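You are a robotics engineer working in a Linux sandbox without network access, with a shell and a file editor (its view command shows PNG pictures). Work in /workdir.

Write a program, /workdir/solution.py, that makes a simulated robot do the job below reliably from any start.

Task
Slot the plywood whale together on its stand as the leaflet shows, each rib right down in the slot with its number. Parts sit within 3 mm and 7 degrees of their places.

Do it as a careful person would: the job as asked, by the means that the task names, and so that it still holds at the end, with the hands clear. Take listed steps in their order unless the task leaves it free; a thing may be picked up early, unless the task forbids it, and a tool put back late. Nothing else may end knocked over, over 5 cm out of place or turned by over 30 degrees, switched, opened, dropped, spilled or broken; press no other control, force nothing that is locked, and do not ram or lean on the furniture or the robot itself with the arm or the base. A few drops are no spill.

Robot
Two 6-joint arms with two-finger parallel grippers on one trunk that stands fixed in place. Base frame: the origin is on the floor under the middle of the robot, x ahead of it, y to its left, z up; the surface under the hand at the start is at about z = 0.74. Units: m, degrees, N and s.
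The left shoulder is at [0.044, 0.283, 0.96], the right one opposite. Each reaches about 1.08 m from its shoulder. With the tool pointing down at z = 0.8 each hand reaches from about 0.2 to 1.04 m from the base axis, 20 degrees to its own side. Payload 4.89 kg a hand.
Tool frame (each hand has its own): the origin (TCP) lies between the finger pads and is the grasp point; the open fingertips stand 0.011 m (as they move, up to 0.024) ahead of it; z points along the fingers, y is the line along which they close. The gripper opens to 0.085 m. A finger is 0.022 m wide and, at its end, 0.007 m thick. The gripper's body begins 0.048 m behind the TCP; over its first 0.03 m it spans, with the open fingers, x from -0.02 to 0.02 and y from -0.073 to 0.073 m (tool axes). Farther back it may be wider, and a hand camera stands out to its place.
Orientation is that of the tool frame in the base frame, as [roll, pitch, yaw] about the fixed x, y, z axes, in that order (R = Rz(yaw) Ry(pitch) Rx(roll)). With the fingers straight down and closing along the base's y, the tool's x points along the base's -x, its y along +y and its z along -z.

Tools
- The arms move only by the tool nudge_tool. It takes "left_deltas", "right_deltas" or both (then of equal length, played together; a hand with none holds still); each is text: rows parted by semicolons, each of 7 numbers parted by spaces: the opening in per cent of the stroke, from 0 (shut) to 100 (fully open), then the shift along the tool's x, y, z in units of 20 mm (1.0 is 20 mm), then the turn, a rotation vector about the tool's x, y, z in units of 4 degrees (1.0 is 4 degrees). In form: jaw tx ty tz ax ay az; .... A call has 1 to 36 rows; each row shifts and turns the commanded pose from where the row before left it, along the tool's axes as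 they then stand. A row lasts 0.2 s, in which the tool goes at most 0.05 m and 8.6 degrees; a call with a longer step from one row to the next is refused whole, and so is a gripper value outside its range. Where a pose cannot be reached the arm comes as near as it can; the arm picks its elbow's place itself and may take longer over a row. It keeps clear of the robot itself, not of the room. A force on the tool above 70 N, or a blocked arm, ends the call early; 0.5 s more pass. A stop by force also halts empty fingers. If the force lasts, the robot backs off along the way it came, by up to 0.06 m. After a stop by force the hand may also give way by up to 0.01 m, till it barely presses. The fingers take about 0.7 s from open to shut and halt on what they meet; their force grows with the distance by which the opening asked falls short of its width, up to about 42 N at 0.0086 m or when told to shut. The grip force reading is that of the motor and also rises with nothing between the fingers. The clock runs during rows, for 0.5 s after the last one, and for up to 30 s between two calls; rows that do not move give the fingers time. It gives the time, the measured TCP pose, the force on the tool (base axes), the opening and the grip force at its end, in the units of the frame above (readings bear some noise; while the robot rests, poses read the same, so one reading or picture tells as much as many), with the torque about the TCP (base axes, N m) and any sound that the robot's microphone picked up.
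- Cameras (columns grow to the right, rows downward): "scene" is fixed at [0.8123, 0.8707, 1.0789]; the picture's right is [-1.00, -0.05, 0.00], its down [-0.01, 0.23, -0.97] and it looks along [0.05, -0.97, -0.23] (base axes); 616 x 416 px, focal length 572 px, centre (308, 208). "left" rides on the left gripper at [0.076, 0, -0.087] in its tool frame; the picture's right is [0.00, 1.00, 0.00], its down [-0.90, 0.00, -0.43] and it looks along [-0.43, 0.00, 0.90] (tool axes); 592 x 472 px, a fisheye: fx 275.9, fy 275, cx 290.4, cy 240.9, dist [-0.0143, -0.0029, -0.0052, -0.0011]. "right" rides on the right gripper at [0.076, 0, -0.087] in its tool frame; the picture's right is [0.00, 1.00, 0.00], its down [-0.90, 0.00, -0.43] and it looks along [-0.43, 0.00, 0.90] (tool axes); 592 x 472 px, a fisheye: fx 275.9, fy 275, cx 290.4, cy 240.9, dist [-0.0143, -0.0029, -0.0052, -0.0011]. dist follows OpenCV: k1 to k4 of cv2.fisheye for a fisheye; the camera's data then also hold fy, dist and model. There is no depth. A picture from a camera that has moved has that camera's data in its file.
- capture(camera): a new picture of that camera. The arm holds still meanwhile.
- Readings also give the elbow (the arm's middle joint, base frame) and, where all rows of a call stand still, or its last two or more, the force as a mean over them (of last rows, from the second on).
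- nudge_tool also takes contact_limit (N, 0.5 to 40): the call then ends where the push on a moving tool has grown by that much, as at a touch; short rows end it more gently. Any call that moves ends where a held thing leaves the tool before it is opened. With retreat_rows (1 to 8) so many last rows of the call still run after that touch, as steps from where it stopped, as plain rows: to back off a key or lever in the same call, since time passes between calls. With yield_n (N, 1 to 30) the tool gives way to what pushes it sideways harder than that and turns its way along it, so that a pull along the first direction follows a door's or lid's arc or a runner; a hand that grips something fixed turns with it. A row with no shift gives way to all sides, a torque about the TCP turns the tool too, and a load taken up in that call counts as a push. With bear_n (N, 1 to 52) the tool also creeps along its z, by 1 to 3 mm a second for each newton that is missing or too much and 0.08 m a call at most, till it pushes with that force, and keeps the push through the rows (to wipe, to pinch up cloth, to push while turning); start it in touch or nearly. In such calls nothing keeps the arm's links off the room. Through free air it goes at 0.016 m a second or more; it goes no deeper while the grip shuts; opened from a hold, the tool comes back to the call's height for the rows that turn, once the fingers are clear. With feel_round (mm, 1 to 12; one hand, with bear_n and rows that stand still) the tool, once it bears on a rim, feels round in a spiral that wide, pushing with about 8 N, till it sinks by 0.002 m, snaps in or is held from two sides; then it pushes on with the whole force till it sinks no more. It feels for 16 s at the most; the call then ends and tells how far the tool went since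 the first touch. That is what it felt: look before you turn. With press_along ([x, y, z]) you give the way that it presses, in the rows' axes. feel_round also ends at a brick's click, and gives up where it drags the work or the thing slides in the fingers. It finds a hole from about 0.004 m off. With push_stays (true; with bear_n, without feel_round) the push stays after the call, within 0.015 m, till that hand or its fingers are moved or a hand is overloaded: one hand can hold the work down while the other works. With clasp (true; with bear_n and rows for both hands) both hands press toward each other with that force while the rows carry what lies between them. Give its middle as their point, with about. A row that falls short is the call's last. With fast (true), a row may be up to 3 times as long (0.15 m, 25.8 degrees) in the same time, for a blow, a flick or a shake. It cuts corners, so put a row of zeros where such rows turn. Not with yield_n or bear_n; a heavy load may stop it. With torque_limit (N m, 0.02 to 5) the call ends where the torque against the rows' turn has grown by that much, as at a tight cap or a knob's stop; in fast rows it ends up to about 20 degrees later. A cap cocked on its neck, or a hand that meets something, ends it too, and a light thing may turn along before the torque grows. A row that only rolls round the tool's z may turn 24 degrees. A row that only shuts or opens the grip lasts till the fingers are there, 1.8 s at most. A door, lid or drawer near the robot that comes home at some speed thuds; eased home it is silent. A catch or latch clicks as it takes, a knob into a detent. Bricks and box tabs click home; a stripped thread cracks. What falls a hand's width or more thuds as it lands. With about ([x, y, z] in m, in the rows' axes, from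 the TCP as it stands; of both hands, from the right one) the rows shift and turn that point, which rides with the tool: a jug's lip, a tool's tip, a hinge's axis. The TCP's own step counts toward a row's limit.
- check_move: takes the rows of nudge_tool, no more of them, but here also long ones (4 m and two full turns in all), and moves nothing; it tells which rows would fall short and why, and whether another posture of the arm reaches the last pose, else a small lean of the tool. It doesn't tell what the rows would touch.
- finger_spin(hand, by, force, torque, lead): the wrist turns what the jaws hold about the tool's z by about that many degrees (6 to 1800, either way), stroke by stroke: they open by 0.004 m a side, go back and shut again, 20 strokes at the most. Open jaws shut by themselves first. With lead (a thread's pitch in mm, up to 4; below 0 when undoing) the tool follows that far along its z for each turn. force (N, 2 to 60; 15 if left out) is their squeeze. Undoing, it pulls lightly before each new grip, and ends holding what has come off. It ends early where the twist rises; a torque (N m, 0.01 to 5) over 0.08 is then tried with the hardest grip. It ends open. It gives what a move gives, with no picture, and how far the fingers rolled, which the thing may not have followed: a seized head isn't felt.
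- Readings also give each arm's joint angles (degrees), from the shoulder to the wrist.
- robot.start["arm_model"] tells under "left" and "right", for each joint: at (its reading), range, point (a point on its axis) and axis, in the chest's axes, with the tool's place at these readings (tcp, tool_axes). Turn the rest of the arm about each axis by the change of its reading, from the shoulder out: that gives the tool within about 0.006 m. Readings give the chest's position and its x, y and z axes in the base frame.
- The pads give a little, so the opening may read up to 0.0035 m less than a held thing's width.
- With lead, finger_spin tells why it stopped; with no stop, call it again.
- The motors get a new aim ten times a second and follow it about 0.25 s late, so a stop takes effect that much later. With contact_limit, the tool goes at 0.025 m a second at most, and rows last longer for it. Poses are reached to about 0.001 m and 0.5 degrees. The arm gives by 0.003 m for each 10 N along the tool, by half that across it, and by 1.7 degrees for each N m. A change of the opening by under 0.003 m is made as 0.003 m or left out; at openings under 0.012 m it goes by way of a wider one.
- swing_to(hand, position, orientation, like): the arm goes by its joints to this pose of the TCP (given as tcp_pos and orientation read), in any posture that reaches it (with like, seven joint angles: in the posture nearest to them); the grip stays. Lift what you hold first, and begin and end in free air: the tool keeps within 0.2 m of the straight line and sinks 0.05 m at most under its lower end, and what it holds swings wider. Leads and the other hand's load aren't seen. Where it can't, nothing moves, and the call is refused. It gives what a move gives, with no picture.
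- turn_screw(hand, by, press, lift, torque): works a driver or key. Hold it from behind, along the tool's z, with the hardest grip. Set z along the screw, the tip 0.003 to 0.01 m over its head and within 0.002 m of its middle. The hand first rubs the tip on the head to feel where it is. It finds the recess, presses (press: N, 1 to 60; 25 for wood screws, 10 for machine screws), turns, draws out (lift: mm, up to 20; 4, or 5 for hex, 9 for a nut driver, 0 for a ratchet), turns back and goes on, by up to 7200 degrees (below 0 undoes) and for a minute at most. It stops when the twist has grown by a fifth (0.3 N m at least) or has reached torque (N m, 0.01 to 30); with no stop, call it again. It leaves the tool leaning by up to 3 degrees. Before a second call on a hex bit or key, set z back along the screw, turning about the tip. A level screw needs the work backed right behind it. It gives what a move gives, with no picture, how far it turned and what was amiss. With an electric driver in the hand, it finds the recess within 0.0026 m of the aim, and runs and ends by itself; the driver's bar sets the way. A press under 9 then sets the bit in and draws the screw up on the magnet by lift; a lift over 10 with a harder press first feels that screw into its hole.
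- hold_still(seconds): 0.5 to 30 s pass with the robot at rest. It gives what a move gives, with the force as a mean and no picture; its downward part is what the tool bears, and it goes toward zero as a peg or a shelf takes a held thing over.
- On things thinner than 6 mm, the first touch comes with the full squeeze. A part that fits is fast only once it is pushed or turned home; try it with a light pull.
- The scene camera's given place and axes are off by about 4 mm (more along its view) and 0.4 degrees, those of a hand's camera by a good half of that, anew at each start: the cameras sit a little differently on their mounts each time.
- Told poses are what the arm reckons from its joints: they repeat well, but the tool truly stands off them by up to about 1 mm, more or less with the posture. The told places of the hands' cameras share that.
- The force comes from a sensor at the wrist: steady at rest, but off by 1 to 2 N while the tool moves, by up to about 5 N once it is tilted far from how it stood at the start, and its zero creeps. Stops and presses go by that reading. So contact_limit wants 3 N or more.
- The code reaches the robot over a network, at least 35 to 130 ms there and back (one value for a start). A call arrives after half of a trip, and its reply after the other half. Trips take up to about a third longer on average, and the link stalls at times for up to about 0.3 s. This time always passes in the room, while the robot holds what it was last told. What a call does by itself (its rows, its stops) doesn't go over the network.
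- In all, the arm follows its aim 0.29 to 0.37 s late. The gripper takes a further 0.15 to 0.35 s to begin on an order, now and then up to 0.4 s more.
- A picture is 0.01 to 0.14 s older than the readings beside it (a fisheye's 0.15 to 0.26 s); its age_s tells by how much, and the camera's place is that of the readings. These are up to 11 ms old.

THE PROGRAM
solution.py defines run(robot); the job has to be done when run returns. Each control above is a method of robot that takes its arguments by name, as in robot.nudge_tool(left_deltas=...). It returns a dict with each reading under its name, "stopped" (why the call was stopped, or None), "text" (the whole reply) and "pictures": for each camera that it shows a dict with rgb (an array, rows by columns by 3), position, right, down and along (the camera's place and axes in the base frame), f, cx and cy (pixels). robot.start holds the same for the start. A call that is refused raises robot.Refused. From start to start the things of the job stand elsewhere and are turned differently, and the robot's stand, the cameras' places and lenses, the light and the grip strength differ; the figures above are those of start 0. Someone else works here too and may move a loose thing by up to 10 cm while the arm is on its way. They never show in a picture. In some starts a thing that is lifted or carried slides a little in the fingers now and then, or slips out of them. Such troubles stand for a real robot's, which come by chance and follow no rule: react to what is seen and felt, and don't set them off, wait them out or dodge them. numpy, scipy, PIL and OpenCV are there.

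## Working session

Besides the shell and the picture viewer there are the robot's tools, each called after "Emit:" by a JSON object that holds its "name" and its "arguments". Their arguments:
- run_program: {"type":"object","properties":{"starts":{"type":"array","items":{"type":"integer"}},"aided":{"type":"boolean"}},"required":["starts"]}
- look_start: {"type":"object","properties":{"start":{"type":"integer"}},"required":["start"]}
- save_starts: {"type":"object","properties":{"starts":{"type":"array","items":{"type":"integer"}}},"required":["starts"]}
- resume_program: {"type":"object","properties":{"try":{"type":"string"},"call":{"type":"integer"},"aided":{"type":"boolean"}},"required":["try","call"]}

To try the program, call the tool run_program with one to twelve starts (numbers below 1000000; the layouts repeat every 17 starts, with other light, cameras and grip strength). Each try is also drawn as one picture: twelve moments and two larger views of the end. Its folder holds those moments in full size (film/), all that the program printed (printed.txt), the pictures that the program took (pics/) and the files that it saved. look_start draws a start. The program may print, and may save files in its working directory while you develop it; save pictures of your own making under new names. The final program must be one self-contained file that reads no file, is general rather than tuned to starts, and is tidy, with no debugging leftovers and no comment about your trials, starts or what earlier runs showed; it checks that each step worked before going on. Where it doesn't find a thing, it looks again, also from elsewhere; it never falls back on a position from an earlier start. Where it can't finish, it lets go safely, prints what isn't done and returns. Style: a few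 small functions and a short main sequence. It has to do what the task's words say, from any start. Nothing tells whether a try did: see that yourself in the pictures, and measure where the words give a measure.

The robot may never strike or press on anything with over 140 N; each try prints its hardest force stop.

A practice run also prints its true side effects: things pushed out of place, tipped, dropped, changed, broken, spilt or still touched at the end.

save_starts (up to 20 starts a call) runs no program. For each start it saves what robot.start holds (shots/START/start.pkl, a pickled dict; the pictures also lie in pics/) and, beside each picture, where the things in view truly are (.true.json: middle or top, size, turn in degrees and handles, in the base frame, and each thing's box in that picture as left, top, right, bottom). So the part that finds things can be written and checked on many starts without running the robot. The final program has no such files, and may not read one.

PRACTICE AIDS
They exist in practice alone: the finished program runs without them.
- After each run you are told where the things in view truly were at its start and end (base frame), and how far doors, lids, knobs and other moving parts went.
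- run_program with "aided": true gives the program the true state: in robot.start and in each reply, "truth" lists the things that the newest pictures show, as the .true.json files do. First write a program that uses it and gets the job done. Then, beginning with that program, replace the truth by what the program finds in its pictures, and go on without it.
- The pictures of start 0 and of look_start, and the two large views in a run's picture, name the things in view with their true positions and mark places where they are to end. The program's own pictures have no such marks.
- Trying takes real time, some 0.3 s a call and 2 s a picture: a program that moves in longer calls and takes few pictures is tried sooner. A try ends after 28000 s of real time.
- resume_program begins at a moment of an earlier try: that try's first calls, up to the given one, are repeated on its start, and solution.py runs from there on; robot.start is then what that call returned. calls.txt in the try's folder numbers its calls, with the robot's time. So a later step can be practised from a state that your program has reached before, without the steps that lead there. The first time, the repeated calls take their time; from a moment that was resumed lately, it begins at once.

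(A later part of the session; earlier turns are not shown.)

```bash
cd /workdir; cat src/f_grip.py src/g_job.py
```

```text
# ---------------------------------------------------------------- choosing a grip

FLIP = turn(y=180)
LIFT, WIDER = 24, 22

# hold and take are the tool's poses on the part: once it is lifted, and as the fingers begin to close.
Grip = collections.namedtuple("Grip", "arm hold take width")


@functools.lru_cache(None)
def face_grips(plate):
    """Ways to hold an upright plate by its faces: merit, hold, take, width, and the middle of the contact."""
    pad = np.array(list(itertools.product(range(-10, 11, 2), [0], range(-13, 24, 2)))) * MM
    rim, grips = plate.points * [1, 1, 0] / MM, []
    balance = (np.argwhere(plate.field < 0).mean(0)[::-1] * plate.CELL + plate.corner)[0]
    for tilt in range(-60, 61, 10):
        slant = turn(z=tilt) @ turn(x=90)
        across, _, deep = (rim @ slant[:3, :3]).T
        for aside in np.arange(across.min() - 3, across.max() + 3, 2 + plate.radius // 0.04):
            first = deep[abs(across - aside) < 11].min()
            for depth in (11, 14, 17, 20, 24, 28, 34):
                hold = slant @ shift(aside, 0, first + depth - 24)
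                spots = apply(hold, pad)
                spots = spots[plate.flat_distance(spots) < 0]
                if len(spots) > 18:
                    lever = abs(spots[:, 0].mean() - balance) / plate.radius
                    grips.append((2 * np.log(len(spots)) - abs(tilt) / 25 - 4 * lever, hold, hold, 6, spots.mean(0)))
    return grips


def edge_grip(plate, corner, yaw, tilt, lean):
    """Merit, hold and width of a grip on a lying plate's edges, or None if the plate would slip out.

    The corner is a point on the line along which the lowest corners of the fingers close.
    """
    tips = shift(*corner) @ turn(z=yaw) @ turn(x=lean) @ turn(y=tilt) @ DOWN @ shift(11 * np.sign(tilt))
    points = apply(inv(tips), plate.points) / MM
    covered = (abs(points[:, 0]) < 11) & (points[:, 2] < 0)
    if not covered.any():
        return None
    (across, span, _), facing = points[covered].T, plate.face_b[covered] @ tips[:3, 1]
    a, b, width = span < span.min() + 0.8, span > span.max() - 0.8, np.ptp(span)
    overlap = min(across[a].max() - across[b].min(), across[b].max() - across[a].min())
    if overlap < 0 or min(-facing[a].min(), facing[b].max()) < 0.85 or width > STROKE - 3:
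        return None
    return min(overlap, 8) / 4, tips @ shift(0, span.min() + width / 2, -tip_ahead(width)), width


@functools.lru_cache(None)
def fluke_grips(plate):
    """Ways to hold the fluke between its leading edge and its notch; the slanted ones let the arm reach further.

    Where the near finger would come down on a rail of the cradle, the far one first draws the fluke toward it.
    """
    grips = []
    for yaw, tilt, lean in itertools.product(range(-30, 31, 5), range(-50, 51, 10), range(0, 13, 3)):
        for aside, depth in itertools.product(range(-9, 10, 3), (2.5, 5, 7.5)):
            if grip := edge_grip(plate, [0, 20.5, -depth] + turn(z=yaw)[:3, 0] * aside, yaw, tilt, lean):
                merit, hold, width = grip
                merit += np.log(depth) - abs(yaw) / 20 - abs(tilt) / 25 - lean / 6
                drawn = shift(*turn(z=yaw)[:3, 1] * (-7 if abs(yaw) > 15 else 0))
                grips.append((merit, hold, drawn @ hold, width, np.zeros(3)))
    return grips


def ends(bench, part):
    """The poses in which the part is right: most parts may face either way."""
    seat = part.seat.pose
    return [seat] if part in (bench.spine, bench.fluke) else [seat, seat @ FLIP]


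def entry_height(bench, part):
    """How many mm over its seat the part first comes clear of what it is slotted into."""
    under = [thing.shape for thing in bench.supports(part)]
    return next(mm for mm in range(8, 150) if gap([(part.plate, shift(z=mm) @ part.seat.pose)], under) > 1) - 1


def reachable_grips(bench, part):
    """Grips with which an arm can both take and seat the part, the best first, each with the pose it ends in.

    To reach further the hand may lean; an upright part then swings between the fingers as it leaves its groove.
    """
    flat = part is bench.fluke
    merits, holds, starts, widths, contacts = map(np.array, zip(*(fluke_grips if flat else face_grips)(part.plate)))
    leans = [0] if flat else [0, 3, -3, 6, -6, 9, -9, 12, -12, 15, -15]
    takes = np.array([turn(x=lean) @ starts for lean in leans])
    takes[..., :3, 3] += [contacts - apply(turn(x=lean), contacts) for lean in leans]
    hover, options = shift(z=entry_height(bench, part) + 10), []
    for arm, roll, end in itertools.product(bench.arms, (np.eye(4), turn(z=180)), ends(bench, part)):
        taken, seated = part.pose @ takes @ roll, end @ holds @ roll
        spare = np.minimum(arm.spare_reach(shift(z=LIFT / 2) @ taken), arm.spare_reach(hover @ seated))
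        across = max(0, -arm.sign * part.pose[1, 3])
        value = merits - np.abs(leans)[:, None] / 6 + np.sqrt(spare.clip(0, 30)) / 2 - 15 * across
        camera_behind = seated[:, 1, 1] > (-0.6 if part is bench.spine else 0.4)
        value[(spare < 3) | ~camera_behind] = -np.inf
        options += [(value[k, n], Grip(arm, holds[n] @ roll, takes[k, n] @ roll, widths[n]), end)
                    for n, k in enumerate(value.argmax(0)) if value[k, n] > -np.inf]
    return [(grip, end) for _, grip, end in sorted(options, key=lambda option: -option[0])]


def clear_at(bench, part, pose, width, least):
    """If the hand can come to this pose along its fingers, and keep this far from all but the part."""
    others = [thing.shape for thing in bench.scene if thing is not part]
    return all(clearance(hand_shapes(pose @ shift(z=-mm), width), others) > least for mm in (0, 20, 45))


def choose_grip(bench, part):
    least = 1.8
    for grip, end in reachable_grips(bench, part):
        taken, opening = part.pose @ grip.take, min(grip.width + WIDER, STROKE)
        if (clear_at(bench, part, end @ grip.hold, grip.width + 7, least)
                and clear_at(bench, part, taken, opening, least) and clear_at(bench, part, taken, grip.width, least)
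                and clear_at(bench, part, shift(z=LIFT) @ taken, grip.width, 5)):
            return grip
    raise Trouble("there is no grip within reach")


# ---------------------------------------------------------------- picking

SEEN = 0.45
FINGERTIPS = np.array([[0, 0, 20 * MM]])
SLIDES = [(x, 0, z, 0, angle, 0) for angle in (0, 10, -10, 20, -20) for x, z in ((0, 0), (7, 0), (-7, 0), (0, 7))][1:]


def steer(arm, goal, points=FINGERTIPS, tolerance=0.8):
    """Bring the tool to a pose, correcting till these points of the tool frame are there within tolerance mm."""
    for _ in range(5):
        there, here = apply(goal, points), apply(arm.pose, points)
        twist = Rotation.from_matrix(goal[:3, :3] @ arm.pose[:3, :3].T).as_rotvec(degrees=True)
        if norm((there - here)[:, :2], axis=1).max() < tolerance * MM and near(arm.pose, goal, 1.5, 0.7):
            return
        twist *= abs(twist) > (0.35, 0.35, 0.15 if len(points) > 1 else 0.35)
        step = shift(*(there - here).mean(0) / MM) @ about(here.mean(0), turn(*twist))
        if arm.move(step @ arm.aim, stride=8, rest=1):
            raise Trouble(f"the {arm.name} hand was held up")


def confirm(bench, views, things, spans=WIDE, guesses=()):
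    """Measure things anew. The first may have shifted by one of the guesses; if one has gone, nothing changes."""
    before, first = {thing: thing.local for thing in bench.scene}, things[0]
    bench.track(views, things, spans)
    if guesses and match(views, first, bench.scene) < GOOD:
        poses = [first.local, *(nudged(before[first], guess) for guess in guesses)]
        try_places(bench, views, first, first, [(first.base, pose, first.play) for pose in poses], spans)
    for thing in things:
        if match(views, thing, bench.scene) < SEEN:
            for other, local in before.items():
                other.local = local
            raise Missing(f"the {thing.name} is not where it was")


def grasp(arm, pose, width):
    """Go in along the fingers and close them. Tells if they hold something of this width."""
    start = arm.aim
    arm.move(pose @ inv(arm.pose) @ start, stride=8, contact_limit=8)
    if near(arm.pose, pose, 4, 2):
        steer(arm, pose)
        opening = arm.jaw
        arm.set_jaw(0)
        if abs(arm.width - width) < 3.5:
            return True
        arm.set_jaw(opening)
    arm.move(start, stride=8)
    return False


def pick(bench, part):
    arm = bench.left if part.pose[1, 3] > 0 else bench.right
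    bench.park(arm.other)
    facing = heading(part.pose[:3, 2] * np.sign(part.pose[0, 2])) if part is not bench.fluke else 0
    view = bench.view_of(arm, part.middle, facing, 50, 150 + 900 * part.plate.radius)
    confirm(bench, [view], [part])
    arm, hold, take, width = choose_grip(bench, part)
    bench.park(arm.other)
    arm.jaw = min(width + WIDER, STROKE)
    before = next(take @ shift(z=-mm) for mm in range(20, 120, 4)
                  if gap(hand_shapes(take @ shift(z=-mm), 0), [(part.plate, np.eye(4))]) > 15)
    bench.travel(arm, part.pose @ before)
    close = arm.look()
    confirm(bench, [view, close], [part], FINE)
    if match([close], part, bench.scene) < SEEN:
        raise Missing("it has been moved")
    steer(arm, part.pose @ before)
    if not grasp(arm, part.pose @ take, width):
        raise Trouble("the fingers did not get hold of it")
    part.home = copy.copy(part)
    part.put(arm, inv(hold), IN_HAND)
    if arm.move(shift(z=LIFT) @ arm.aim, stride=6):
        raise Trouble("it did not come up")


# ---------------------------------------------------------------- slotting in

def seat_of(bench, part):
    """The part's seat, the way round that the part now is."""
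    return min(ends(bench, part), key=lambda end: norm(offset(end, part.pose)[3:]))


def height_over(seat, part):
    return (part.pose[2, 3] - seat[2, 3]) / MM


def joints(bench, part):
    """The points of the part that meet its supports first."""
    if part is bench.spine:
        return np.array([[-POST_AT * MM, 0, 0], [POST_AT * MM, 0, 0]])
    return np.array([[0, 0 if part is bench.fluke else part.plate.low[1], 0]])


def safe_push(bench, part):
    """The force in N that the part may be pressed with: pressing beyond the posts would tip the whale."""
    overhang = abs((inv(bench.stand.pose) @ part.seat.pose)[0, 3]) / MM - POST_AT
    return 250 / max(overhang, 10)


def watch(bench, arm, part):
    """A picture of the part's face and its seat."""
    own = -45 * arm.sign
    facing = (heading(part.seat.pose[:3, 1 if part is bench.fluke else 2]) - own + 90) % 180 - 90 + own
    point = part.seat.pose[:3, 3] + [0, 0, 0.03]
    return bench.view_of(arm, point, facing + np.clip(own - facing, -20, 20), 30, 200 + 600 * part.plate.radius)


def lower(arm, part, seat, height):
    """Lower the part by feel to this height over its seat. Tells if it got there."""
    while (start := height_over(seat, part)) > height + 0.8:
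        arm.move(shift(z=height - start - 0.5) @ arm.aim, stride=2, contact_limit=5)
        if height_over(seat, part) > start - 0.7:
            return False
    return True


def bear_down(arm, force, **options):
    arm.move(rest=5, bear_n=force, press_along=(-arm.pose[2, :3]).tolist(), **options)
    arm.aim = arm.pose


def press(arm, depth, most):
    """Push down in short steps till the tool stops sinking about depth mm lower, then ease off."""
    slack, weight = arm.aim[2, 3] - arm.pose[2, 3], arm.force[2]
    bottom, last = arm.pose[2, 3] - depth * MM, np.inf
    while arm.force[2] - weight < most:
        height = (arm.pose[2, 3] - bottom) / MM
        if height < -1 or height < 1.2 and last - height < 0.25:
            break
        last = height
        if arm.move(shift(z=-2.5) @ arm.aim, stride=2.5, rest=2):
            break
    arm.move(shift(z=(arm.pose[2, 3] + slack - arm.aim[2, 3]) / MM) @ arm.aim, stride=5)


@contextlib.contextmanager
def fingers_over(bench, arm, part, joint):
    """Hold the fingertips just over the top of the part at one of its joints; they straddle the fluke's tenon."""
    rim, middle = apply(part.pose, part.plate.points), apply(part.pose, joint)
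    top = shift(*middle[:2] / MM, rim[norm((rim - middle)[:, :2], axis=1) < 9 * MM, 2].max() / MM + 6)
    arm.jaw = 24 if part is bench.fluke else 0
    for tilt, yaw in itertools.product((0, 20, -20, 40, -40), (90, 0, 180)):
        tips = top @ turn(z=heading(bench.stand.pose[:3, 0]) + yaw) @ turn(y=tilt) @ DOWN
        pose = tips @ shift(11 * np.sign(tilt), 0, -tip_ahead(arm.jaw))
        if arm.spare_reach(shift(z=60) @ pose) > 5 and bench.room(arm, pose) > 1 and bench.route(arm, shift(z=45) @ pose):
            break
    else:
        raise Trouble(f"the {arm.name} hand cannot get at the {part.name}")
    bench.travel(arm, shift(z=45) @ pose)
    arm.move(pose, stride=10, rest=1)
    try:
        yield
    finally:
        arm.move(shift(z=60) @ arm.aim, stride=10, rest=1)
        arm.aim, arm.jaw = arm.pose, STROKE


def insert(bench, arm, part):
    """Slot the part in from just over its seat, or else lift it clear again."""
    seat, entry = seat_of(bench, part), entry_height(bench, part)
    steer(arm, shift(z=entry + 2) @ seat @ inv(part.local), apply(part.local, joints(bench, part)), 0.45)
    if not lower(arm, part, seat, entry - 7) and part in (bench.fluke, *bench.posts):
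        bear_down(arm, 6, feel_round=3)
    if height_over(seat, part) < entry - 6:
        lower(arm, part, seat, 4)
        press(arm, height_over(seat, part), safe_push(bench, part))
    if height_over(seat, part) > 2:
        arm.move(shift(z=entry + 8 - height_over(seat, part)) @ arm.aim, stride=4, rest=1)
        raise Trouble("it did not go in")


def release(arm, part, base, play):
    pose = part.pose
    arm.set_jaw(min(arm.width + 8, STROKE))
    part.put(base, inv(base.pose) @ pose, play)
    back = next((mm for mm in (55, 45, 35) if arm.spare_reach(arm.aim @ shift(z=-mm)) > 3), 25)
    arm.move(arm.aim @ shift(z=-back), stride=10)
    arm.jaw = STROKE


def carry(bench, arm, part):
    """Bring the part over its seat, high enough to clear the whale if the arm reaches that."""
    end = min(ends(bench, part), key=lambda end: abs(swing_and_yaw(end @ inv(part.local))[2]))
    top = max(apply(thing.pose, thing.plate.points)[:, 2].max() for thing in bench.scene if thing.rides_on(bench.stand))
    entry, clear = entry_height(bench, part), (top - apply(end, part.plate.points)[:, 2].min()) / MM + 10
    hovers = [shift(z=height) @ end @ inv(part.local) for height in np.linspace(max(clear, entry + 20), entry + 8, 5)]
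    hover = next((hover for hover in hovers if arm.spare_reach(hover) > 5), hovers[-1])
    if bench.room(arm, arm.pose) < MARGIN and norm((hover - arm.pose)[:2, 3]) < 15 * MM:
        steer(arm, hover, tolerance=3)
    else:
        bench.travel(arm, hover)


def place(bench, part):
    arm, things = part.base, [part, *bench.supports(part)]
    carry(bench, arm, part)
    confirm(bench, [watch(bench, arm.other, part), arm.look()], things, guesses=SLIDES)
    steer(arm, shift(z=entry_height(bench, part) + 5) @ seat_of(bench, part) @ inv(part.local), tolerance=3)
    confirm(bench, [arm.other.look(), arm.look()], things, FINE)
    with contextlib.ExitStack() as other_hand:
        if part is bench.fluke:
            other_hand.enter_context(fingers_over(bench, arm.other, bench.ribs[2], np.zeros(3)))
            bear_down(arm.other, 20, push_stays=True)
        insert(bench, arm, part)
        release(arm, part, part.seat, IN_SEAT)
    return [watch(bench, arm.other, part) if part is bench.fluke else arm.other.look(), arm.look()]


def put_back(bench, arm, part):
    home = part.home.pose @ inv(part.local)
    bench.travel(arm, shift(z=LIFT + 10) @ home)
    steer(arm, shift(z=LIFT) @ home)
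    lower(arm, part, part.home.pose, 0)
    release(arm, part, part.home.base, part.home.play)


def is_seated(bench, part):
    return part.known and part.base is part.seat and near(part.pose, shift(z=-1) @ seat_of(bench, part), 3, 5)


def is_down(bench, views, part):
    """If the pictures show the part right down in its seat."""
    up = part.seat.pose[2, :3]
    confirm(bench, views, [part, *bench.supports(part)], FINE, [(*up * mm, 0, 0, 0) for mm in range(4, 25, 4)])
    return is_seated(bench, part)


def push_home(bench, part):
    arm = bench.left if part.pose[1, 3] > 0 else bench.right
    bench.park(arm.other)
    for joint in joints(bench, part):
        depth = (apply(part.pose, joint) - apply(seat_of(bench, part), joint))[2] / MM
        with fingers_over(bench, arm, part, joint):
            press(arm, depth + 6, safe_push(bench, part))


# ---------------------------------------------------------------- the job

def pair_posts(bench):
    """Give each post the socket on its own side."""
    left, right = bench.posts
    if left.known and left.pose[1, 3] < 0:
        left.seat, right.seat = right.seat, left.seat


def fit_in(bench, part):
    """Get one part right down in its seat, from wherever it is, and see that it is."""
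    for _ in range(8):
        try:
            if not part.known:
                raise Missing("it is nowhere to be seen")
            if part.base not in (part.seat, *bench.arms):
                pick(bench, part)
            views = place(bench, part) if part.base in bench.arms else [watch(bench, arm, part) for arm in bench.arms]
            if is_down(bench, views, part):
                return
            push_home(bench, part)
        except Trouble as trouble:
            print(f"{part.name}: {trouble}")
            if part.base in bench.arms:
                part.base.set_jaw(0)
                if part.base.width < 3:
                    part.put(None, None, ON_TABLE)
            if isinstance(trouble, Missing) or not part.known:
                survey(bench)
    raise Trouble(f"the {part.name} could not be fitted")


def inspect(bench):
    """The parts that pictures of the whole whale do not show right down in their seats."""
    views = look_round(bench, bench.spine.middle, [(0, 0.05, -50, 35, 330), (0, 0.05, 10, 45, 300)])
    bench.track(views, bench.parts, FINE)
    return [part for part in bench.parts if match(views, part, bench.scene) < SEEN or not is_seated(bench, part)]


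def withdraw(bench, arm):
    """Put back what the hand still holds, and take the hand clear."""
    if part := bench.load(arm):
        put_back(bench, arm, part)
    bench.park(arm)


def run(robot):
    bench = Bench(robot)
    doubtful = bench.parts
    try:
        survey(bench)
        pair_posts(bench)
        for _ in range(3):
            for part in doubtful:
                fit_in(bench, part)
            if not (doubtful := inspect(bench)):
                break
    except (Trouble, robot.Refused) as trouble:
        print("Stopped:", trouble)
    for arm in bench.arms:
        with contextlib.suppress(Trouble, robot.Refused):
            withdraw(bench, arm)
    undone = [part.name for part in bench.parts if not is_seated(bench, part)]
    print("Not done: " + ", ".join(undone) if undone else "The whale is slotted together.")
```

```bash
cd /workdir; cat dev.py; echo ------; cat fx.py; echo -----; cat t2.py; echo ------; cat ov.py; echo -----; cat slides.py; ls runs | tail -12
```

```text
"""development helpers: logging, truth, drawing"""
import sys,os,pickle,json,glob,time
sys.path.insert(0,'/workdir')
import whale as W
from whale import *
np.set_printoptions(precision=2,suppress=True,linewidth=200)
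def dprint(*a):
    with open('dev.txt','a') as f: print(*a,file=f)
class Proxy:
    def __init__(s,robot):
        s._r=robot;s.start=robot.start;s.Refused=robot.Refused;s.raw=None;s.n=0;s.note(robot.start)
    def note(s,o):
        s.last=o;s.clock=o.get('clock',s.__dict__.get('clock',0))
        if o.get('truth'): s.raw=o['truth']
    def __getattr__(s,k):
        f=getattr(s._r,k)
        def g(**kw):
            o=f(**kw);s.n+=1;s.note(o)
            if o.get('stopped') and 'contact_limit' not in kw: dprint('   #',s.n,k,'STOPPED',o['stopped'][:150])
            return o
        return g
def allthings(b): return [b.stand,*b.racks,b.holder,b.cradle,*b.parts]
def seats(b): return [p.seat for p in b.parts]
def state(b):
    nodes=allthings(b)+list(b.arms)+seats(b)
    return dict(things=[(nodes.index(t.base) if t.base in nodes else None,None if t.local is None else t.local.copy(),t.play) for t in nodes],
                arms=[(a.width,a.jaw,a.aim.copy(),a.camera.local.copy()) for a in b.arms])
def restore(b,st):
    nodes=allthings(b)+list(b.arms)+seats(b);b.slack=OF_VIEW
    for t,(k,l,*pl) in zip(nodes,st['things']): t.play=pl[0] if pl else t.play;t.base=None if k is None else nodes[k];t.local=None if l is None else l.copy()
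    for a,(w,j,aim,m) in zip(b.arms,st['arms']): a.width,a.jaw,a.aim,a.camera.local=w,j,aim.copy(),m.copy()
LOG=[];B=[None]
def instrument():
    look=W.Arm.look;init=W.Bench.__init__
    def binit(s,robot): init(s,robot);B[0]=s
    def dlook(s):
        v=look(s);r=s.robot;v.index=len(LOG)
        LOG.append(dict(side=s.name,call=r.n,pic={k:x for k,x in v.picture.items() if k!='rgb'},state=state(B[0]),truth=r.last.get('truth'),who=[f.name for f in __import__('traceback').extract_stack()[-5:-1]]))
        os.makedirs('mine',exist_ok=True);cv2.imwrite('mine/%03d.png'%v.index,v.picture['rgb'][...,::-1]);pickle.dump(LOG,open('log.pkl','wb'))
        return v
    W.Arm.look=dlook;W.Bench.__init__=binit
class Fake:
    start=pickle.load(open('/workdir/shots/0/start.pkl','rb'))
    def capture(s,camera): return {'pictures':{camera:s.pic}}
class Run:
    def __init__(s,d):
        s.dir=d if os.path.isdir(d) else sorted(glob.glob('/workdir/runs/%s*'%d))[-1]
        s.log=pickle.load(open(s.dir+'/log.pkl','rb'));s.fake=Fake();s.b=Bench(s.fake)
    def view(s,i):
        l=s.log[i];restore(s.b,l['state']);s.fake.pic=dict(l['pic'],rgb=np.ascontiguousarray(cv2.imread(s.dir+'/mine/%03d.png'%(i%len(s.log)))[...,::-1]))
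        v=getattr(s.b,l['side']).look();v.side=l['side'];return v
def upright(x,y,z,yaw): return shift(x*1e3,y*1e3,z*1e3)@turn(z=yaw)@turn(x=90)
def from_truth(b,T):
    """rough poses from a list of truth things"""
    g=lambda n:[t for t in T if t['name']==n]
    t=g('whale stand')[0];b.stand.local=shift(*np.multiply(t['centre'],1e3))@turn(z=t['yaw'])
    t=g('whale spine')[0];c=t['centre'];b.holder.local=upright(c[0],c[1],.746,t['yaw'])@shift(-78)@turn(y=90)
    b.spine.base=b.holder;b.spine.play=(.3,1,3,1,.3,1);b.spine.local=turn(y=-90)@shift(78-17.6,26.2)@turn(z=-3.5)
    t=g('tail fluke')[0]
    b.cradle.local=shift(t['centre'][0]*1e3,t['centre'][1]*1e3,740)@turn(z=t['yaw']-90)@shift(y=1.5)@turn(x=90)
    items=[(b.ribs[int(np.argmin([abs(t['size'][2]*1e3-h) for w,h in RIB_SIZES]))],t) for t in g('whale rib')]+[(b.spout,g('water spout')[0])]
    items+=list(zip(b.posts,sorted(g('forked post'),key=lambda t:-t['centre'][1])))
    for rack,ref,(gx,gy) in zip(b.racks,(b.ribs[3],b.ribs[2]),((0,-50),(0,49.5))):
        t=[t for p,t in items if p is ref][0];rack.local=upright(*t['centre'][:2],.746,t['yaw'])@shift(-gx,0,gy)
    for p,t in items:
        rack=min(b.racks,key=lambda r:norm(r.pose[:2,3]-t['centre'][:2]));q=apply(inv(rack.pose),np.array(t['centre']))*1e3
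        p.base=rack;p.play=IN_GROOVE;p.local=shift(min(GROOVES,key=lambda x:abs(x-q[0])),-p.plate.low[1]*1e3,q[2])@turn(y=-90)
def truth_of(i):
    T={}
    for c in ['scene','left','right']:
        for t in json.load(open(f'/workdir/shots/{i%17}/pics/000_{c}.true.json'))['things']: T[(t['name'],tuple(t['centre']))]=t
    return list(T.values())
def draw(v,things,scene,k=3,crop=True,hands=False,pad=30):
    im=cv2.resize(v.picture['rgb'][...,::-1],None,fx=k,fy=k,interpolation=cv2.INTER_CUBIC);A=[np.zeros((0,2))]
    dot=lambda p,c:cv2.circle(im,tuple(np.int32(((p+.5)*k-.5)*16)),16 if k>1.6 else 8,c,-1,shift=4)
    for t in things:
        _,px,nm,_=seen_edges(v,t,scene);off,w=edge_offsets(v,px,nm,3);A.append(px)
        for p,o,ww in zip(px,off,w): dot(p,(0,255,0) if abs(o)<.8 and ww>.3 else (0,0,255))
    if hands:
        for plate,pose in v.hands:
            for p in v.project(apply(pose,plate.points)): dot(p,(255,255,0))
    A=np.vstack(A)*k
    if crop and not len(A): return im[:40,:40].copy()
    if crop and len(A): lo=np.maximum(A.min(0)-pad,0).astype(int);hi=(A.max(0)+pad).astype(int);im=im[lo[1]:hi[1],lo[0]:hi[0]]
    return np.ascontiguousarray(im[::-1,::-1])
def sheet(ims,Wd=1900,name='/workdir/v/a.png'):
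    rows=[];cur=[]
    for im in ims:
        if cur and sum(i.shape[1] for i in cur)+im.shape[1]>Wd: rows.append(cur);cur=[]
        cur.append(im)
    rows.append(cur);out=np.zeros((sum(max(i.shape[0] for i in r) for r in rows),max(sum(i.shape[1] for i in r) for r in rows),3),np.uint8);y=0
    for r in rows:
        x=0
        for i in r: out[y:y+i.shape[0],x:x+i.shape[1]]=i;x+=i.shape[1]
        y+=max(i.shape[0] for i in r)
    cv2.imwrite(name,out)
def show(T): return str((T[:3,3]*1e3).round(1))+' yaw %.2f'%heading(T[:3,0])+' zrow '+str(np.degrees(np.arcsin(T[2,:3].clip(-1,1))).round(1))
def my_start(): return int(os.getcwd().split('start')[-1])
def shape_residuals(V,thing,scene,span=5):
    """local points, local outward direction, outward miss in mm, weight"""
    out=[]
    for v in V:
        P,px,nm,sl=seen_edges(v,thing,scene);m,w=edge_offsets(v,px,nm,span)
        out.append(np.c_[apply(inv(thing.pose),P)*1e3,sl@thing.pose[:3,:3]*1e-3,m,w])
    return np.vstack(out)
def load_cal(n,count=12):
    R=Run(n);V=[R.view(i) for i in range(count)];st,L=pickle.load(open('/workdir/cal_%s.pkl'%n,'rb'));restore(R.b,st)
    for v,l in zip(V,L): v.local=l
    return R.b,V
def resume_state(b,run,i):
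    """the things as they were known at picture i of an earlier run; the arms as they are now"""
    log=pickle.load(open(sorted(glob.glob('/workdir/runs/%s*'%run))[-1]+'/log.pkl','rb'))
    now=[(a.local.copy(),a.width) for a in b.arms];restore(b,log[i]['state'])
    for a,(l,w) in zip(b.arms,now): a.local,a.aim,a.width=l,l.copy(),w
def wrap(name,after=None,before=None,owner=W):
    f=getattr(owner,name)
    def g(*a,**k):
        pre=before(*a,**k) if before else None
        try: r=f(*a,**k)
        except Trouble as e:
            if after: after(pre,'TROUBLE %s'%e,*a,**k)
            raise
        if after: after(pre,r,*a,**k)
        return r
    setattr(owner,name,g)
def truth_near(b,t):
    T=b.left.robot.last.get('truth') or getattr(b.left.robot,'raw',None) or []
    key=dict(post='forked post',rib='whale rib',spine='whale spine',spout='water spout',fluke='tail fluke',stand='whale stand').get(t.name.split()[0])
    T=[x for x in T if x['name']==key and 'centre' in x]
    if not T or not t.known: return ''
    x=min(T,key=lambda x:norm(t.middle-x['centre']));return 'vs truth %s'%((t.middle-x['centre'])*1e3).round(0)
def logged():
    instrument();n=lambda:'#%d'%B[0].left.robot.n;f1=lambda v:' '.join('%.1f'%x for x in v)
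    def conf(pre,r,b,views,things,*a,**k):
        t=things[0];d=np.r_[(t.local-pre)[:3,3]*1e3,Rotation.from_matrix((t.local@inv(pre))[:3,:3]).as_rotvec(degrees=True)]
        dprint('  confirm',n(),[v.index for v in views],*['%s %s'%(x.name,'/'.join('%.2f'%match([v],x,b.scene) for v in views)) for x in things],'moved',f1(d),r or '',
               'SEAT '+f1(offset(W.seat_of(b,t),t.pose)) if t in b.parts and t.rides_on(b.stand) else '')
    wrap('confirm',conf,lambda b,views,things,*a,**k:things[0].local)
    wrap('choose_grip',lambda pre,r,b,p:dprint('  grip',r if isinstance(r,str) else '%s swing %s at %s lean %.0f spare %.0f'%(r.arm.name,swing_and_yaw(p.pose@r.take).round(0),(r.hold[:3,3]*1e3).round(0),norm(offset(r.hold,r.take)[3:]),r.arm.spare_reach(p.pose@r.take))))
    wrap('fit_in',lambda pre,r,b,p:r and dprint('  GAVE UP',n(),r),lambda b,p:dprint(p.name,n(),'t=%.0f'%B[0].left.robot.clock,time.strftime('%H:%M:%S')))
    wrap('pick',lambda pre,r,b,p:dprint('  picked',n(),r or '%s F %s w %.1f'%(p.base.name,f1(p.base.force),p.base.width)))
    wrap('place',lambda pre,r,b,p:dprint('  placed',n(),r if isinstance(r,str) else '','stand',show(b.stand.pose)[:34]))
    wrap('push_home',lambda pre,r,b,p:dprint('  PUSH_HOME',n(),r or ''))
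    wrap('bear_down',lambda pre,r,arm,f,**k:dprint('    BEAR',f,n(),'went',f1((arm.pose-pre)[:3,3]*1e3),'F',f1(arm.force),'swing',f1(swing_and_yaw(arm.pose))),lambda arm,*a,**k:arm.pose.copy())
    wrap('inspect',lambda pre,r,b:dprint('inspect',n(),r if isinstance(r,str) else [p.name for p in r],*['\n   %s %s'%(p.name,f1(offset(W.seat_of(b,p),p.pose))) for p in b.parts]))
    wrap('lower',lambda pre,r,arm,p,seat,h:dprint('    lower',n(),f1(pre),'->',f1(offset(seat,p.pose)[:3]),'F',f1(arm.force),r),lambda arm,p,seat,h:offset(seat,p.pose))
    wrap('survey',lambda pre,r,b:dprint('survey',n(),r or '',[f1(offset(MOUNT,a.camera.local)) for a in b.arms],'missing',[t.name for t in allthings(b) if not t.known]))
    wrap('find_on_table',lambda pre,r,b,views,t,*a:dprint('  find',t.name,r,show(t.pose)[:34] if t.known else '',truth_near(b,W.cue_for(b,t))))
    mv=W.Arm.move;trace=[]
    def move(a,*g,**k):
        r=mv(a,*g,**k);trace.append((a.pose[2,3],a.force.copy()));return r
    W.Arm.move=move
    wrap('press',lambda pre,r,arm,depth,*a,**k:dprint('    press',n(),' '.join('%.1f:%.0f'%((z-pre)*1e3+depth,f[2]) for z,f in trace),'side %.0f'%max(norm(f[:2]) for z,f in trace)),lambda arm,*a,**k:trace.clear() or arm.pose[2,3])
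------
import sys; sys.path.insert(0,'/workdir')
import dev,whale as W
from dev import *
f1=lambda v:' '.join('%.1f'%x for x in v)
def bear(arm,force,*goals,stride=1,rest=0,**o):
    r=arm.move(*goals,stride=stride,rest=rest,bear_n=force,press_along=(-arm.pose[2,:3]).tolist(),**o);arm.aim=arm.pose;return r
class X:
    def __init__(s,robot,run):
        dev.instrument();s.r=Proxy(robot);s.b=b=W.Bench(s.r);resume_state(b,run,-1);s.arm=b.right;s.p=b.fluke;s.arm.jaw=0;s.tr=[]
    def off(s): return offset(s.seat0,s.p.pose)
    def note(s,t=''): o=s.off();F=s.arm.force@s.seat0[:3,:3];s.tr.append('%s(%.1f %.1f %.1f|%.0f %.0f %.0f)'%(t,*o[:3],*F))
    def goal(s,x=0,z=0,roll=0,y=0): return s.seat@shift(x,y,z)@turn(y=roll)@inv(s.p.local)
    def hover(s,x=0,roll=0,z=17): W.steer(s.arm,s.goal(x,z,roll),apply(s.p.local,np.zeros((1,3))),.45)
    def measure(s):
        b=s.b;pre=s.p.local.copy();sp=s.p.seat.pose
        b.track([W.watch(b,s.arm.other,s.p),s.arm.look()],[s.p,b.spine])
        print('measured: in hand',f1(offset(pre,s.p.local)),'seat',f1(offset(sp,s.p.seat.pose)))
    def series(s,cases,rib=2,hold=20):
        b,arm=s.b,s.arm
        with W.fingers_over(b,arm.other,b.ribs[rib],np.zeros(3)):
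            W.bear_down(arm.other,hold,push_stays=True)
            for f,dx,dyaw,kw in cases:
                s.seat0=s.p.seat.pose;s.seat=s.seat0@shift(dx)@turn(z=dyaw);s.tr=[];t=s.r.clock
                f(s,**kw);h=s.off()[2]
                print('%s %s dx %.1f dyaw %.1f %s %.0fs'%(f.__name__,kw,dx,dyaw,'IN ' if h<7 else 'out',s.r.clock-t),*s.tr)
                arm.move(shift(z=20-h)@arm.aim,stride=3,rest=1)
                if s.arm.width<38: print('width',s.arm.width);return
        s.measure()
def spiral(s,r=3,f=6):
    s.hover()
    if not W.lower(s.arm,s.p,s.seat,6):
        s.note('t');bear(s.arm,f,rest=3,feel_round=r)
    s.note()
    if s.off()[2]<12: bear(s.arm,10,rest=6);s.note('p')
def sweep(s,f=4,step=2,span=6):
    s.hover();bear(s.arm,f,rest=5);s.note('t')
    for d in [step]*(span//step)+[-step]*(2*span//step):
        if s.off()[2]<12: break
        bear(s.arm,f,shift(*s.seat[:3,0]*d)@s.arm.aim,stride=.5,rest=1);s.note()
    bear(s.arm,f,rest=12);s.note('e')
def tilted(s,f=4,roll=10,go=6,back=3):
    k=np.sign(roll);arm=s.arm;side=lambda d:shift(*s.seat[:3,0]*d*k)
    s.hover(3*k,roll,18);bear(arm,f,rest=5);s.note('t')
    bear(arm,f,side(-go)@arm.aim,stride=.7,rest=2);s.note('s')
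    bear(arm,f,side(back)@about(s.p.pose[:3,3],turn(*-s.seat[:3,1]*roll))@arm.aim,stride=4,rest=2);s.note('u')
    bear(arm,f,rest=6);s.note('e')
    if s.off()[2]<12: bear(arm,10,rest=6);s.note('p')
def oneway(s,f=4,roll=0,k=1,start=3,step=1.5,n=8):
    arm=s.arm;side=lambda d:shift(*s.seat[:3,0]*d*k)
    s.hover(start*k,roll*k,17);bear(arm,f,rest=8);h=s.off()[2];s.note('t');tr=[]
    for i in range(n):
        bear(arm,f,side(-step)@arm.aim,stride=.5,rest=1);tr.append('%.1f'%(s.off()[2]-h))
        if s.off()[2]<h-2: break
    s.tr.append(' '.join(tr));s.note('s')
    back=-s.off()[0]*k
    bear(arm,f,side(back)@about(s.p.pose[:3,3],turn(*-s.seat[:3,1]*roll*k))@arm.aim,stride=4 if roll else 1,rest=4);s.note('u')
    if s.off()[2]<h-2: bear(arm,10,rest=8);s.note('p')
-----
from dev import *
class Rob(Fake): pass
def fake_move(a,*g,**k):
    if g: a.aim=a.local=g[-1]
    a.width=a.jaw
W.Arm.move=fake_move;W.Arm.look=lambda s:None
for i in map(int,sys.argv[1:]):
    b=Bench(Fake());from_truth(b,truth_of(i));out=[];t=time.time();extra=''
    b.posts[0].seat,b.posts[1].seat=b.posts[0].seat,b.posts[1].seat
    if os.environ.get('SWAP'): (b.posts[0].base,b.posts[0].local),(b.posts[1].base,b.posts[1].local)=(b.posts[1].base,b.posts[1].local),(b.posts[0].base,b.posts[0].local)
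    for a in b.arms: a.local=a.aim=shift(480,430*a.sign,1040)@DOWN
    for p in b.parts:
        o=''
        try:
            arm,g,tk,w=choose_grip(b,p);s=swing_and_yaw(p.pose@tk);o='%s%d'%(arm.name[0],round(norm(s[:2])));lean=norm(offset(g,tk)[3:])
            if lean>.1: o+='/%d'%round(lean)
            if p in(b.spine,b.fluke): extra+=' | spare %.0f'%(arm.spare_reach(p.pose@tk))
            b.park(arm.other);arm.jaw=arm.width=min(w+WIDER,STROKE);o+='A'
            before = next(tk @ shift(z=-mm) for mm in range(20, 120, 4) if gap(hand_shapes(tk @ shift(z=-mm), 0), [(p.plate, np.eye(4))]) > 15)
            b.travel(arm,p.pose@before);o=o[:-1]+'B'
            arm.local=p.pose@tk;p.base,p.local=arm,inv(g);arm.local=arm.aim=shift(z=LIFT)@arm.local;arm.jaw=arm.width=w
            carry(b,arm,p);o=o[:-1]+'C';watch(b,arm.other,p);o=o[:-1]+'D'
            if p is b.fluke:
                with fingers_over(b,arm.other,b.ribs[2],np.zeros(3)): extra+=' hold %s'%swing_and_yaw(arm.other.pose).round()
                o=o[:-1]+'E'
            arm.local=arm.aim=seat_of(b,p)@g;release(arm,p,p.seat,IN_SEAT)
            if p is b.fluke: watch(b,arm.other,p)
            o=o[:-1]
        except Trouble as e: o+='!'
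        out.append(o);p.base,p.local=p.seat,np.eye(4)
    try: look_round(b, b.spine.middle, [(0, 0.05, -50, 35, 330), (0, 0.05, 10, 45, 300)])
    except Trouble as e: extra+=str(e)
    print('%2d'%i,' '.join('%4s'%o for o in out),round(time.time()-t),extra,flush=True)
------
from dev import *
# usage: ov.py run state_index names(comma) view indices...
R=Run(sys.argv[1]);V=[R.view(int(i)) for i in sys.argv[4:]];b=R.b;restore(b,R.log[int(sys.argv[2])]['state'])
T=[t for t in allthings(b) if t.name in sys.argv[3].split(',')]
sheet([draw(v,T,b.scene,k=float(os.environ.get('K',4)),pad=int(os.environ.get('PAD',60))) for v in V],Wd=1700)
-----
import sys,glob,re
for d in sorted(sum([glob.glob('runs/%s*'%a) for a in sys.argv[1:]],[])):
    L=open(d+'/dev.txt').read().split('\n');out=[];k=0
    for i,l in enumerate(L):
        if l.startswith('  picked'):
            k+=1
            for m in L[i+1:i+3]:
                g=re.search(r'confirm #\d+ \[(\d+), \d+\] (\w+ ?\d*) ([\d.]+)/([\d.]+) .*moved (\S+) (\S+) (\S+) (\S+) (\S+) (\S+)',m)
                if g:
                    v=[float(x) for x in g.groups()[2:]]
                    if min(v[:2])<.6 or max(map(abs,v[2:5]))>2 or max(map(abs,v[5:]))>1.5: out.append('lift%d pic%s %s %s'%(k,g[1],g[2],v))
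    print(d,k,*out,sep='\n   ')
027_start38
028_start36
028_start45
028_start46
028_start55
029_start32
029_start46
030_start46
031_start46
032_start46
033_start32
034_start32
```

View /workdir/start0/pics/000_scene.png

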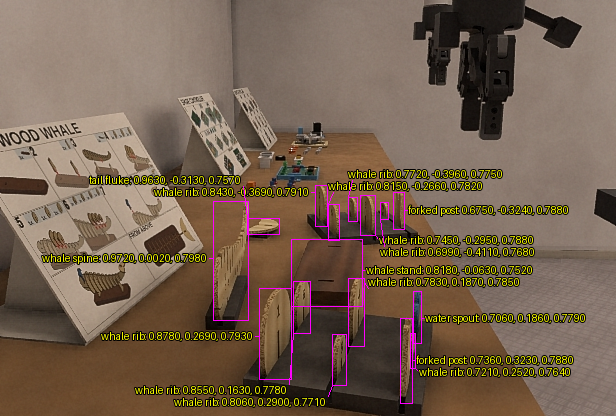

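```bash
cd /workdir; ls runs/028_start45 runs/028_start45/film; ls runs/*.png | tail; python slides.py 02[5-8]; cat runs/028_start45/dev.txt | head -50 | cut -c1-220
```

```text
runs/028_start45:
calls.txt
dev.txt
film
film.png
log.pkl
mine
pics
printed.txt
solution.py

runs/028_start45/film:
00_0s.png
01_22s.png
02_49s.png
03_127s.png
04_162s.png
05_212s.png
06_291s.png
07_380s.png
08_495s.png
09_717s.png
10_924s.png
11_1158s.png
  find holder True [936.8 185.8 746. ] yaw -0.21 zrow vs truth [-3. -0.  1.]
  find cradle True [1041.1 -170.1  740. ] yaw -66.97  vs truth [-5. -2.  0.]
  find stand True [757.9  36.5 752. ] yaw -73.07 zro vs truth [-2. -0. -0.]
  find rack True [ 755.3 -246.6  746. ] yaw -1.20 z 
  find rack True [780.6 308.3 746. ] yaw 5.11 zrow  
survey #27  ['-0.8 1.7 3.4 -0.2 0.2 0.0', '-0.5 0.4 -0.4 -0.2 0.2 0.1'] missing []
post 1 #27 t=49 23:52:19
  confirm #29 [12] post 1 0.80 moved 0.0 0.1 0.4 0.1 0.0 -0.3  
  grip right swing [ 0.  0. 89.] at [ 1. 60. -0.] lean 0 spare 263
  confirm #31 [12, 13] post 1 0.82/0.90 moved -0.0 0.1 0.1 0.0 0.0 0.2  
  picked #34 right F -0.2 0.0 -0.1 w 6.1
  confirm #38 [14, 15] post 1 0.57/0.94 stand 0.71/0.66 moved -0.7 -0.3 1.2 -0.3 1.9 -0.6  
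  confirm #41 [16, 17] post 1 0.51/0.90 stand 0.70/0.69 moved 0.0 0.2 0.6 -0.2 0.7 -0.2  
    lower #45 -0.1 15.6 -0.2 -0.3 0.1 0.0 -> 0.3 8.4 0.2 F -0.3 1.9 1.5 False
   # 46 nudge_tool STOPPED stopped in row 5 (right hand): it sank and bears again, or is held from two sides; the commanded pose is now the measured one
    BEAR 6 #46 went 1.8 1.2 -9.7 F 1.4 -0.2 1.6 swing -1.1 -1.9 16.6
    lower #46 -0.6 -1.3 -1.0 1.1 0.5 1.1 -> -0.6 -1.3 -1.0 F 1.4 -0.2 1.6 True
    press #47 -1.3:0 side 1
  placed #51  stand [760.3  36.1 752.1] yaw -73.11 zro
  confirm #51 [18, 19] post 1 0.69/0.75 stand 0.65/0.71 moved -0.5 3.0 -0.5 0.7 -0.1 0.9  SEAT 0.0 1.7 -0.5 0.4 0.3 0.2
post 2 #51 t=122 23:53:28
  confirm #54 [20] post 2 0.89 moved 0.0 0.1 -0.2 -0.1 0.0 -0.1  
  grip left swing [-0.  0. 95.] at [ 1. 60. -0.] lean 0 spare 278
  confirm #56 [20, 21] post 2 0.89/0.86 moved -0.0 0.1 0.1 -0.0 -0.0 0.1  
  picked #61 left F -0.4 0.0 -0.5 w 6.1
   # 62 nudge_tool STOPPED stopped in row 9 (left hand): the held thing left the tool; the commanded pose is now the measured one
  placed #62 TROUBLE the left arm did not get there: stopped in row 9 (left hand): the held thing left the tool; the commanded pose is now the measured one stand [760.5  34.7 752.1] yaw -73.14 zro
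survey #115  ['-0.6 1.2 3.7 -0.3 0.1 0.1', '-0.0 0.5 -0.1 -0.2 0.1 0.1'] missing ['post 2']
survey #167  ['-0.6 1.2 3.7 -0.2 0.2 0.0', '0.1 0.4 0.1 -0.2 0.1 0.1'] missing ['post 2']
survey #219  ['-0.5 1.2 3.7 -0.3 0.1 0.0', '-0.3 -0.0 -0.0 -0.3 0.1 0.1'] missing ['post 2']
survey #271  ['-0.7 1.1 3.2 -0.2 0.2 0.1', '-0.1 -0.0 -0.2 -0.3 0.1 0.1'] missing ['post 2']
survey #323  ['-0.7 1.0 3.5 -0.2 0.1 0.0', '-0.0 -0.0 0.0 -0.3 0.1 0.1'] missing ['post 2']
survey #375  ['-0.9 1.1 3.5 -0.2 0.2 0.0', '-0.5 0.2 -0.2 -0.3 0.2 0.1'] missing ['post 2']
survey #427  ['-0.7 1.4 3.4 -0.2 0.1 0.0', '-0.2 0.1 -0.0 -0.3 0.1 0.1'] missing ['post 2']
survey #434 TROUBLE the left arm did not get there: fell short ['-0.7 1.4 3.4 -0.2 0.1 0.0', '-0.2 0.1 -0.0 -0.3 0.1 0.1'] missing ['post 2']
  GAVE UP #434 TROUBLE the left arm did not get there: fell shortls: cannot access 'runs/*.png': No such file or directory
Traceback (most recent call last):
  File "/workdir/slides.py", line 3, in <module>
    L=open(d+'/dev.txt').read().split('\n');out=[];k=0
      ~~~~^^^^^^^^^^^^^^
FileNotFoundError: [Errno 2] No such file or directory: 'runs/025_start32/dev.txt'
```

```bash
cd /workdir; ls runs | tr '\n' ' '; echo; for d in runs/*; do [ -f $d/dev.txt ] && echo -n "$(basename $d) "; done; echo; python slides.py 026 027 028; grep -l "left the tool" runs/*/*.txt
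```

```text
002_start7 003_start0 004_start1 005_start1 006_start1 007_start1 008_start0 009_start0 010_start0 011_start0 012_start3 013_start3 014_start18 014_start19 014_start20 014_start21 014_start22 014_start23 014_start24 014_start25 015_start32 016_start32 017_start32 018_start32 019_start32 020_start32 021_start32 022_start32 023_start32 024_start32 025_start32 026_start28 026_start38 027_start38 028_start36 028_start45 028_start46 028_start55 029_start32 029_start46 030_start46 031_start46 032_start46 033_start32 034_start32 
010_start0 016_start32 017_start32 018_start32 019_start32 020_start32 021_start32 022_start32 023_start32 024_start32 026_start28 026_start38 028_start36 028_start45 028_start46 028_start55 029_start32 029_start46 033_start32 
runs/026_start28
   5
   lift1 pic14 post 1 [0.56, 0.97, -0.0, -0.5, -0.3, 0.2, 2.1, 0.1]
runs/026_start38
   5
   lift3 pic30 spine [0.87, 0.88, -0.3, 0.5, -2.1, -0.2, 0.1, 0.1]
runs/028_start45/dev.txt
runs/028_start45/printed.txt
runs/028_start55/dev.txt
runs/028_start55/printed.txtTraceback (most recent call last):
  File "/workdir/slides.py", line 3, in <module>
    L=open(d+'/dev.txt').read().split('\n');out=[];k=0
      ~~~~^^^^^^^^^^^^^^
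FileNotFoundError: [Errno 2] No such file or directory: 'runs/027_start38/dev.txt'
```

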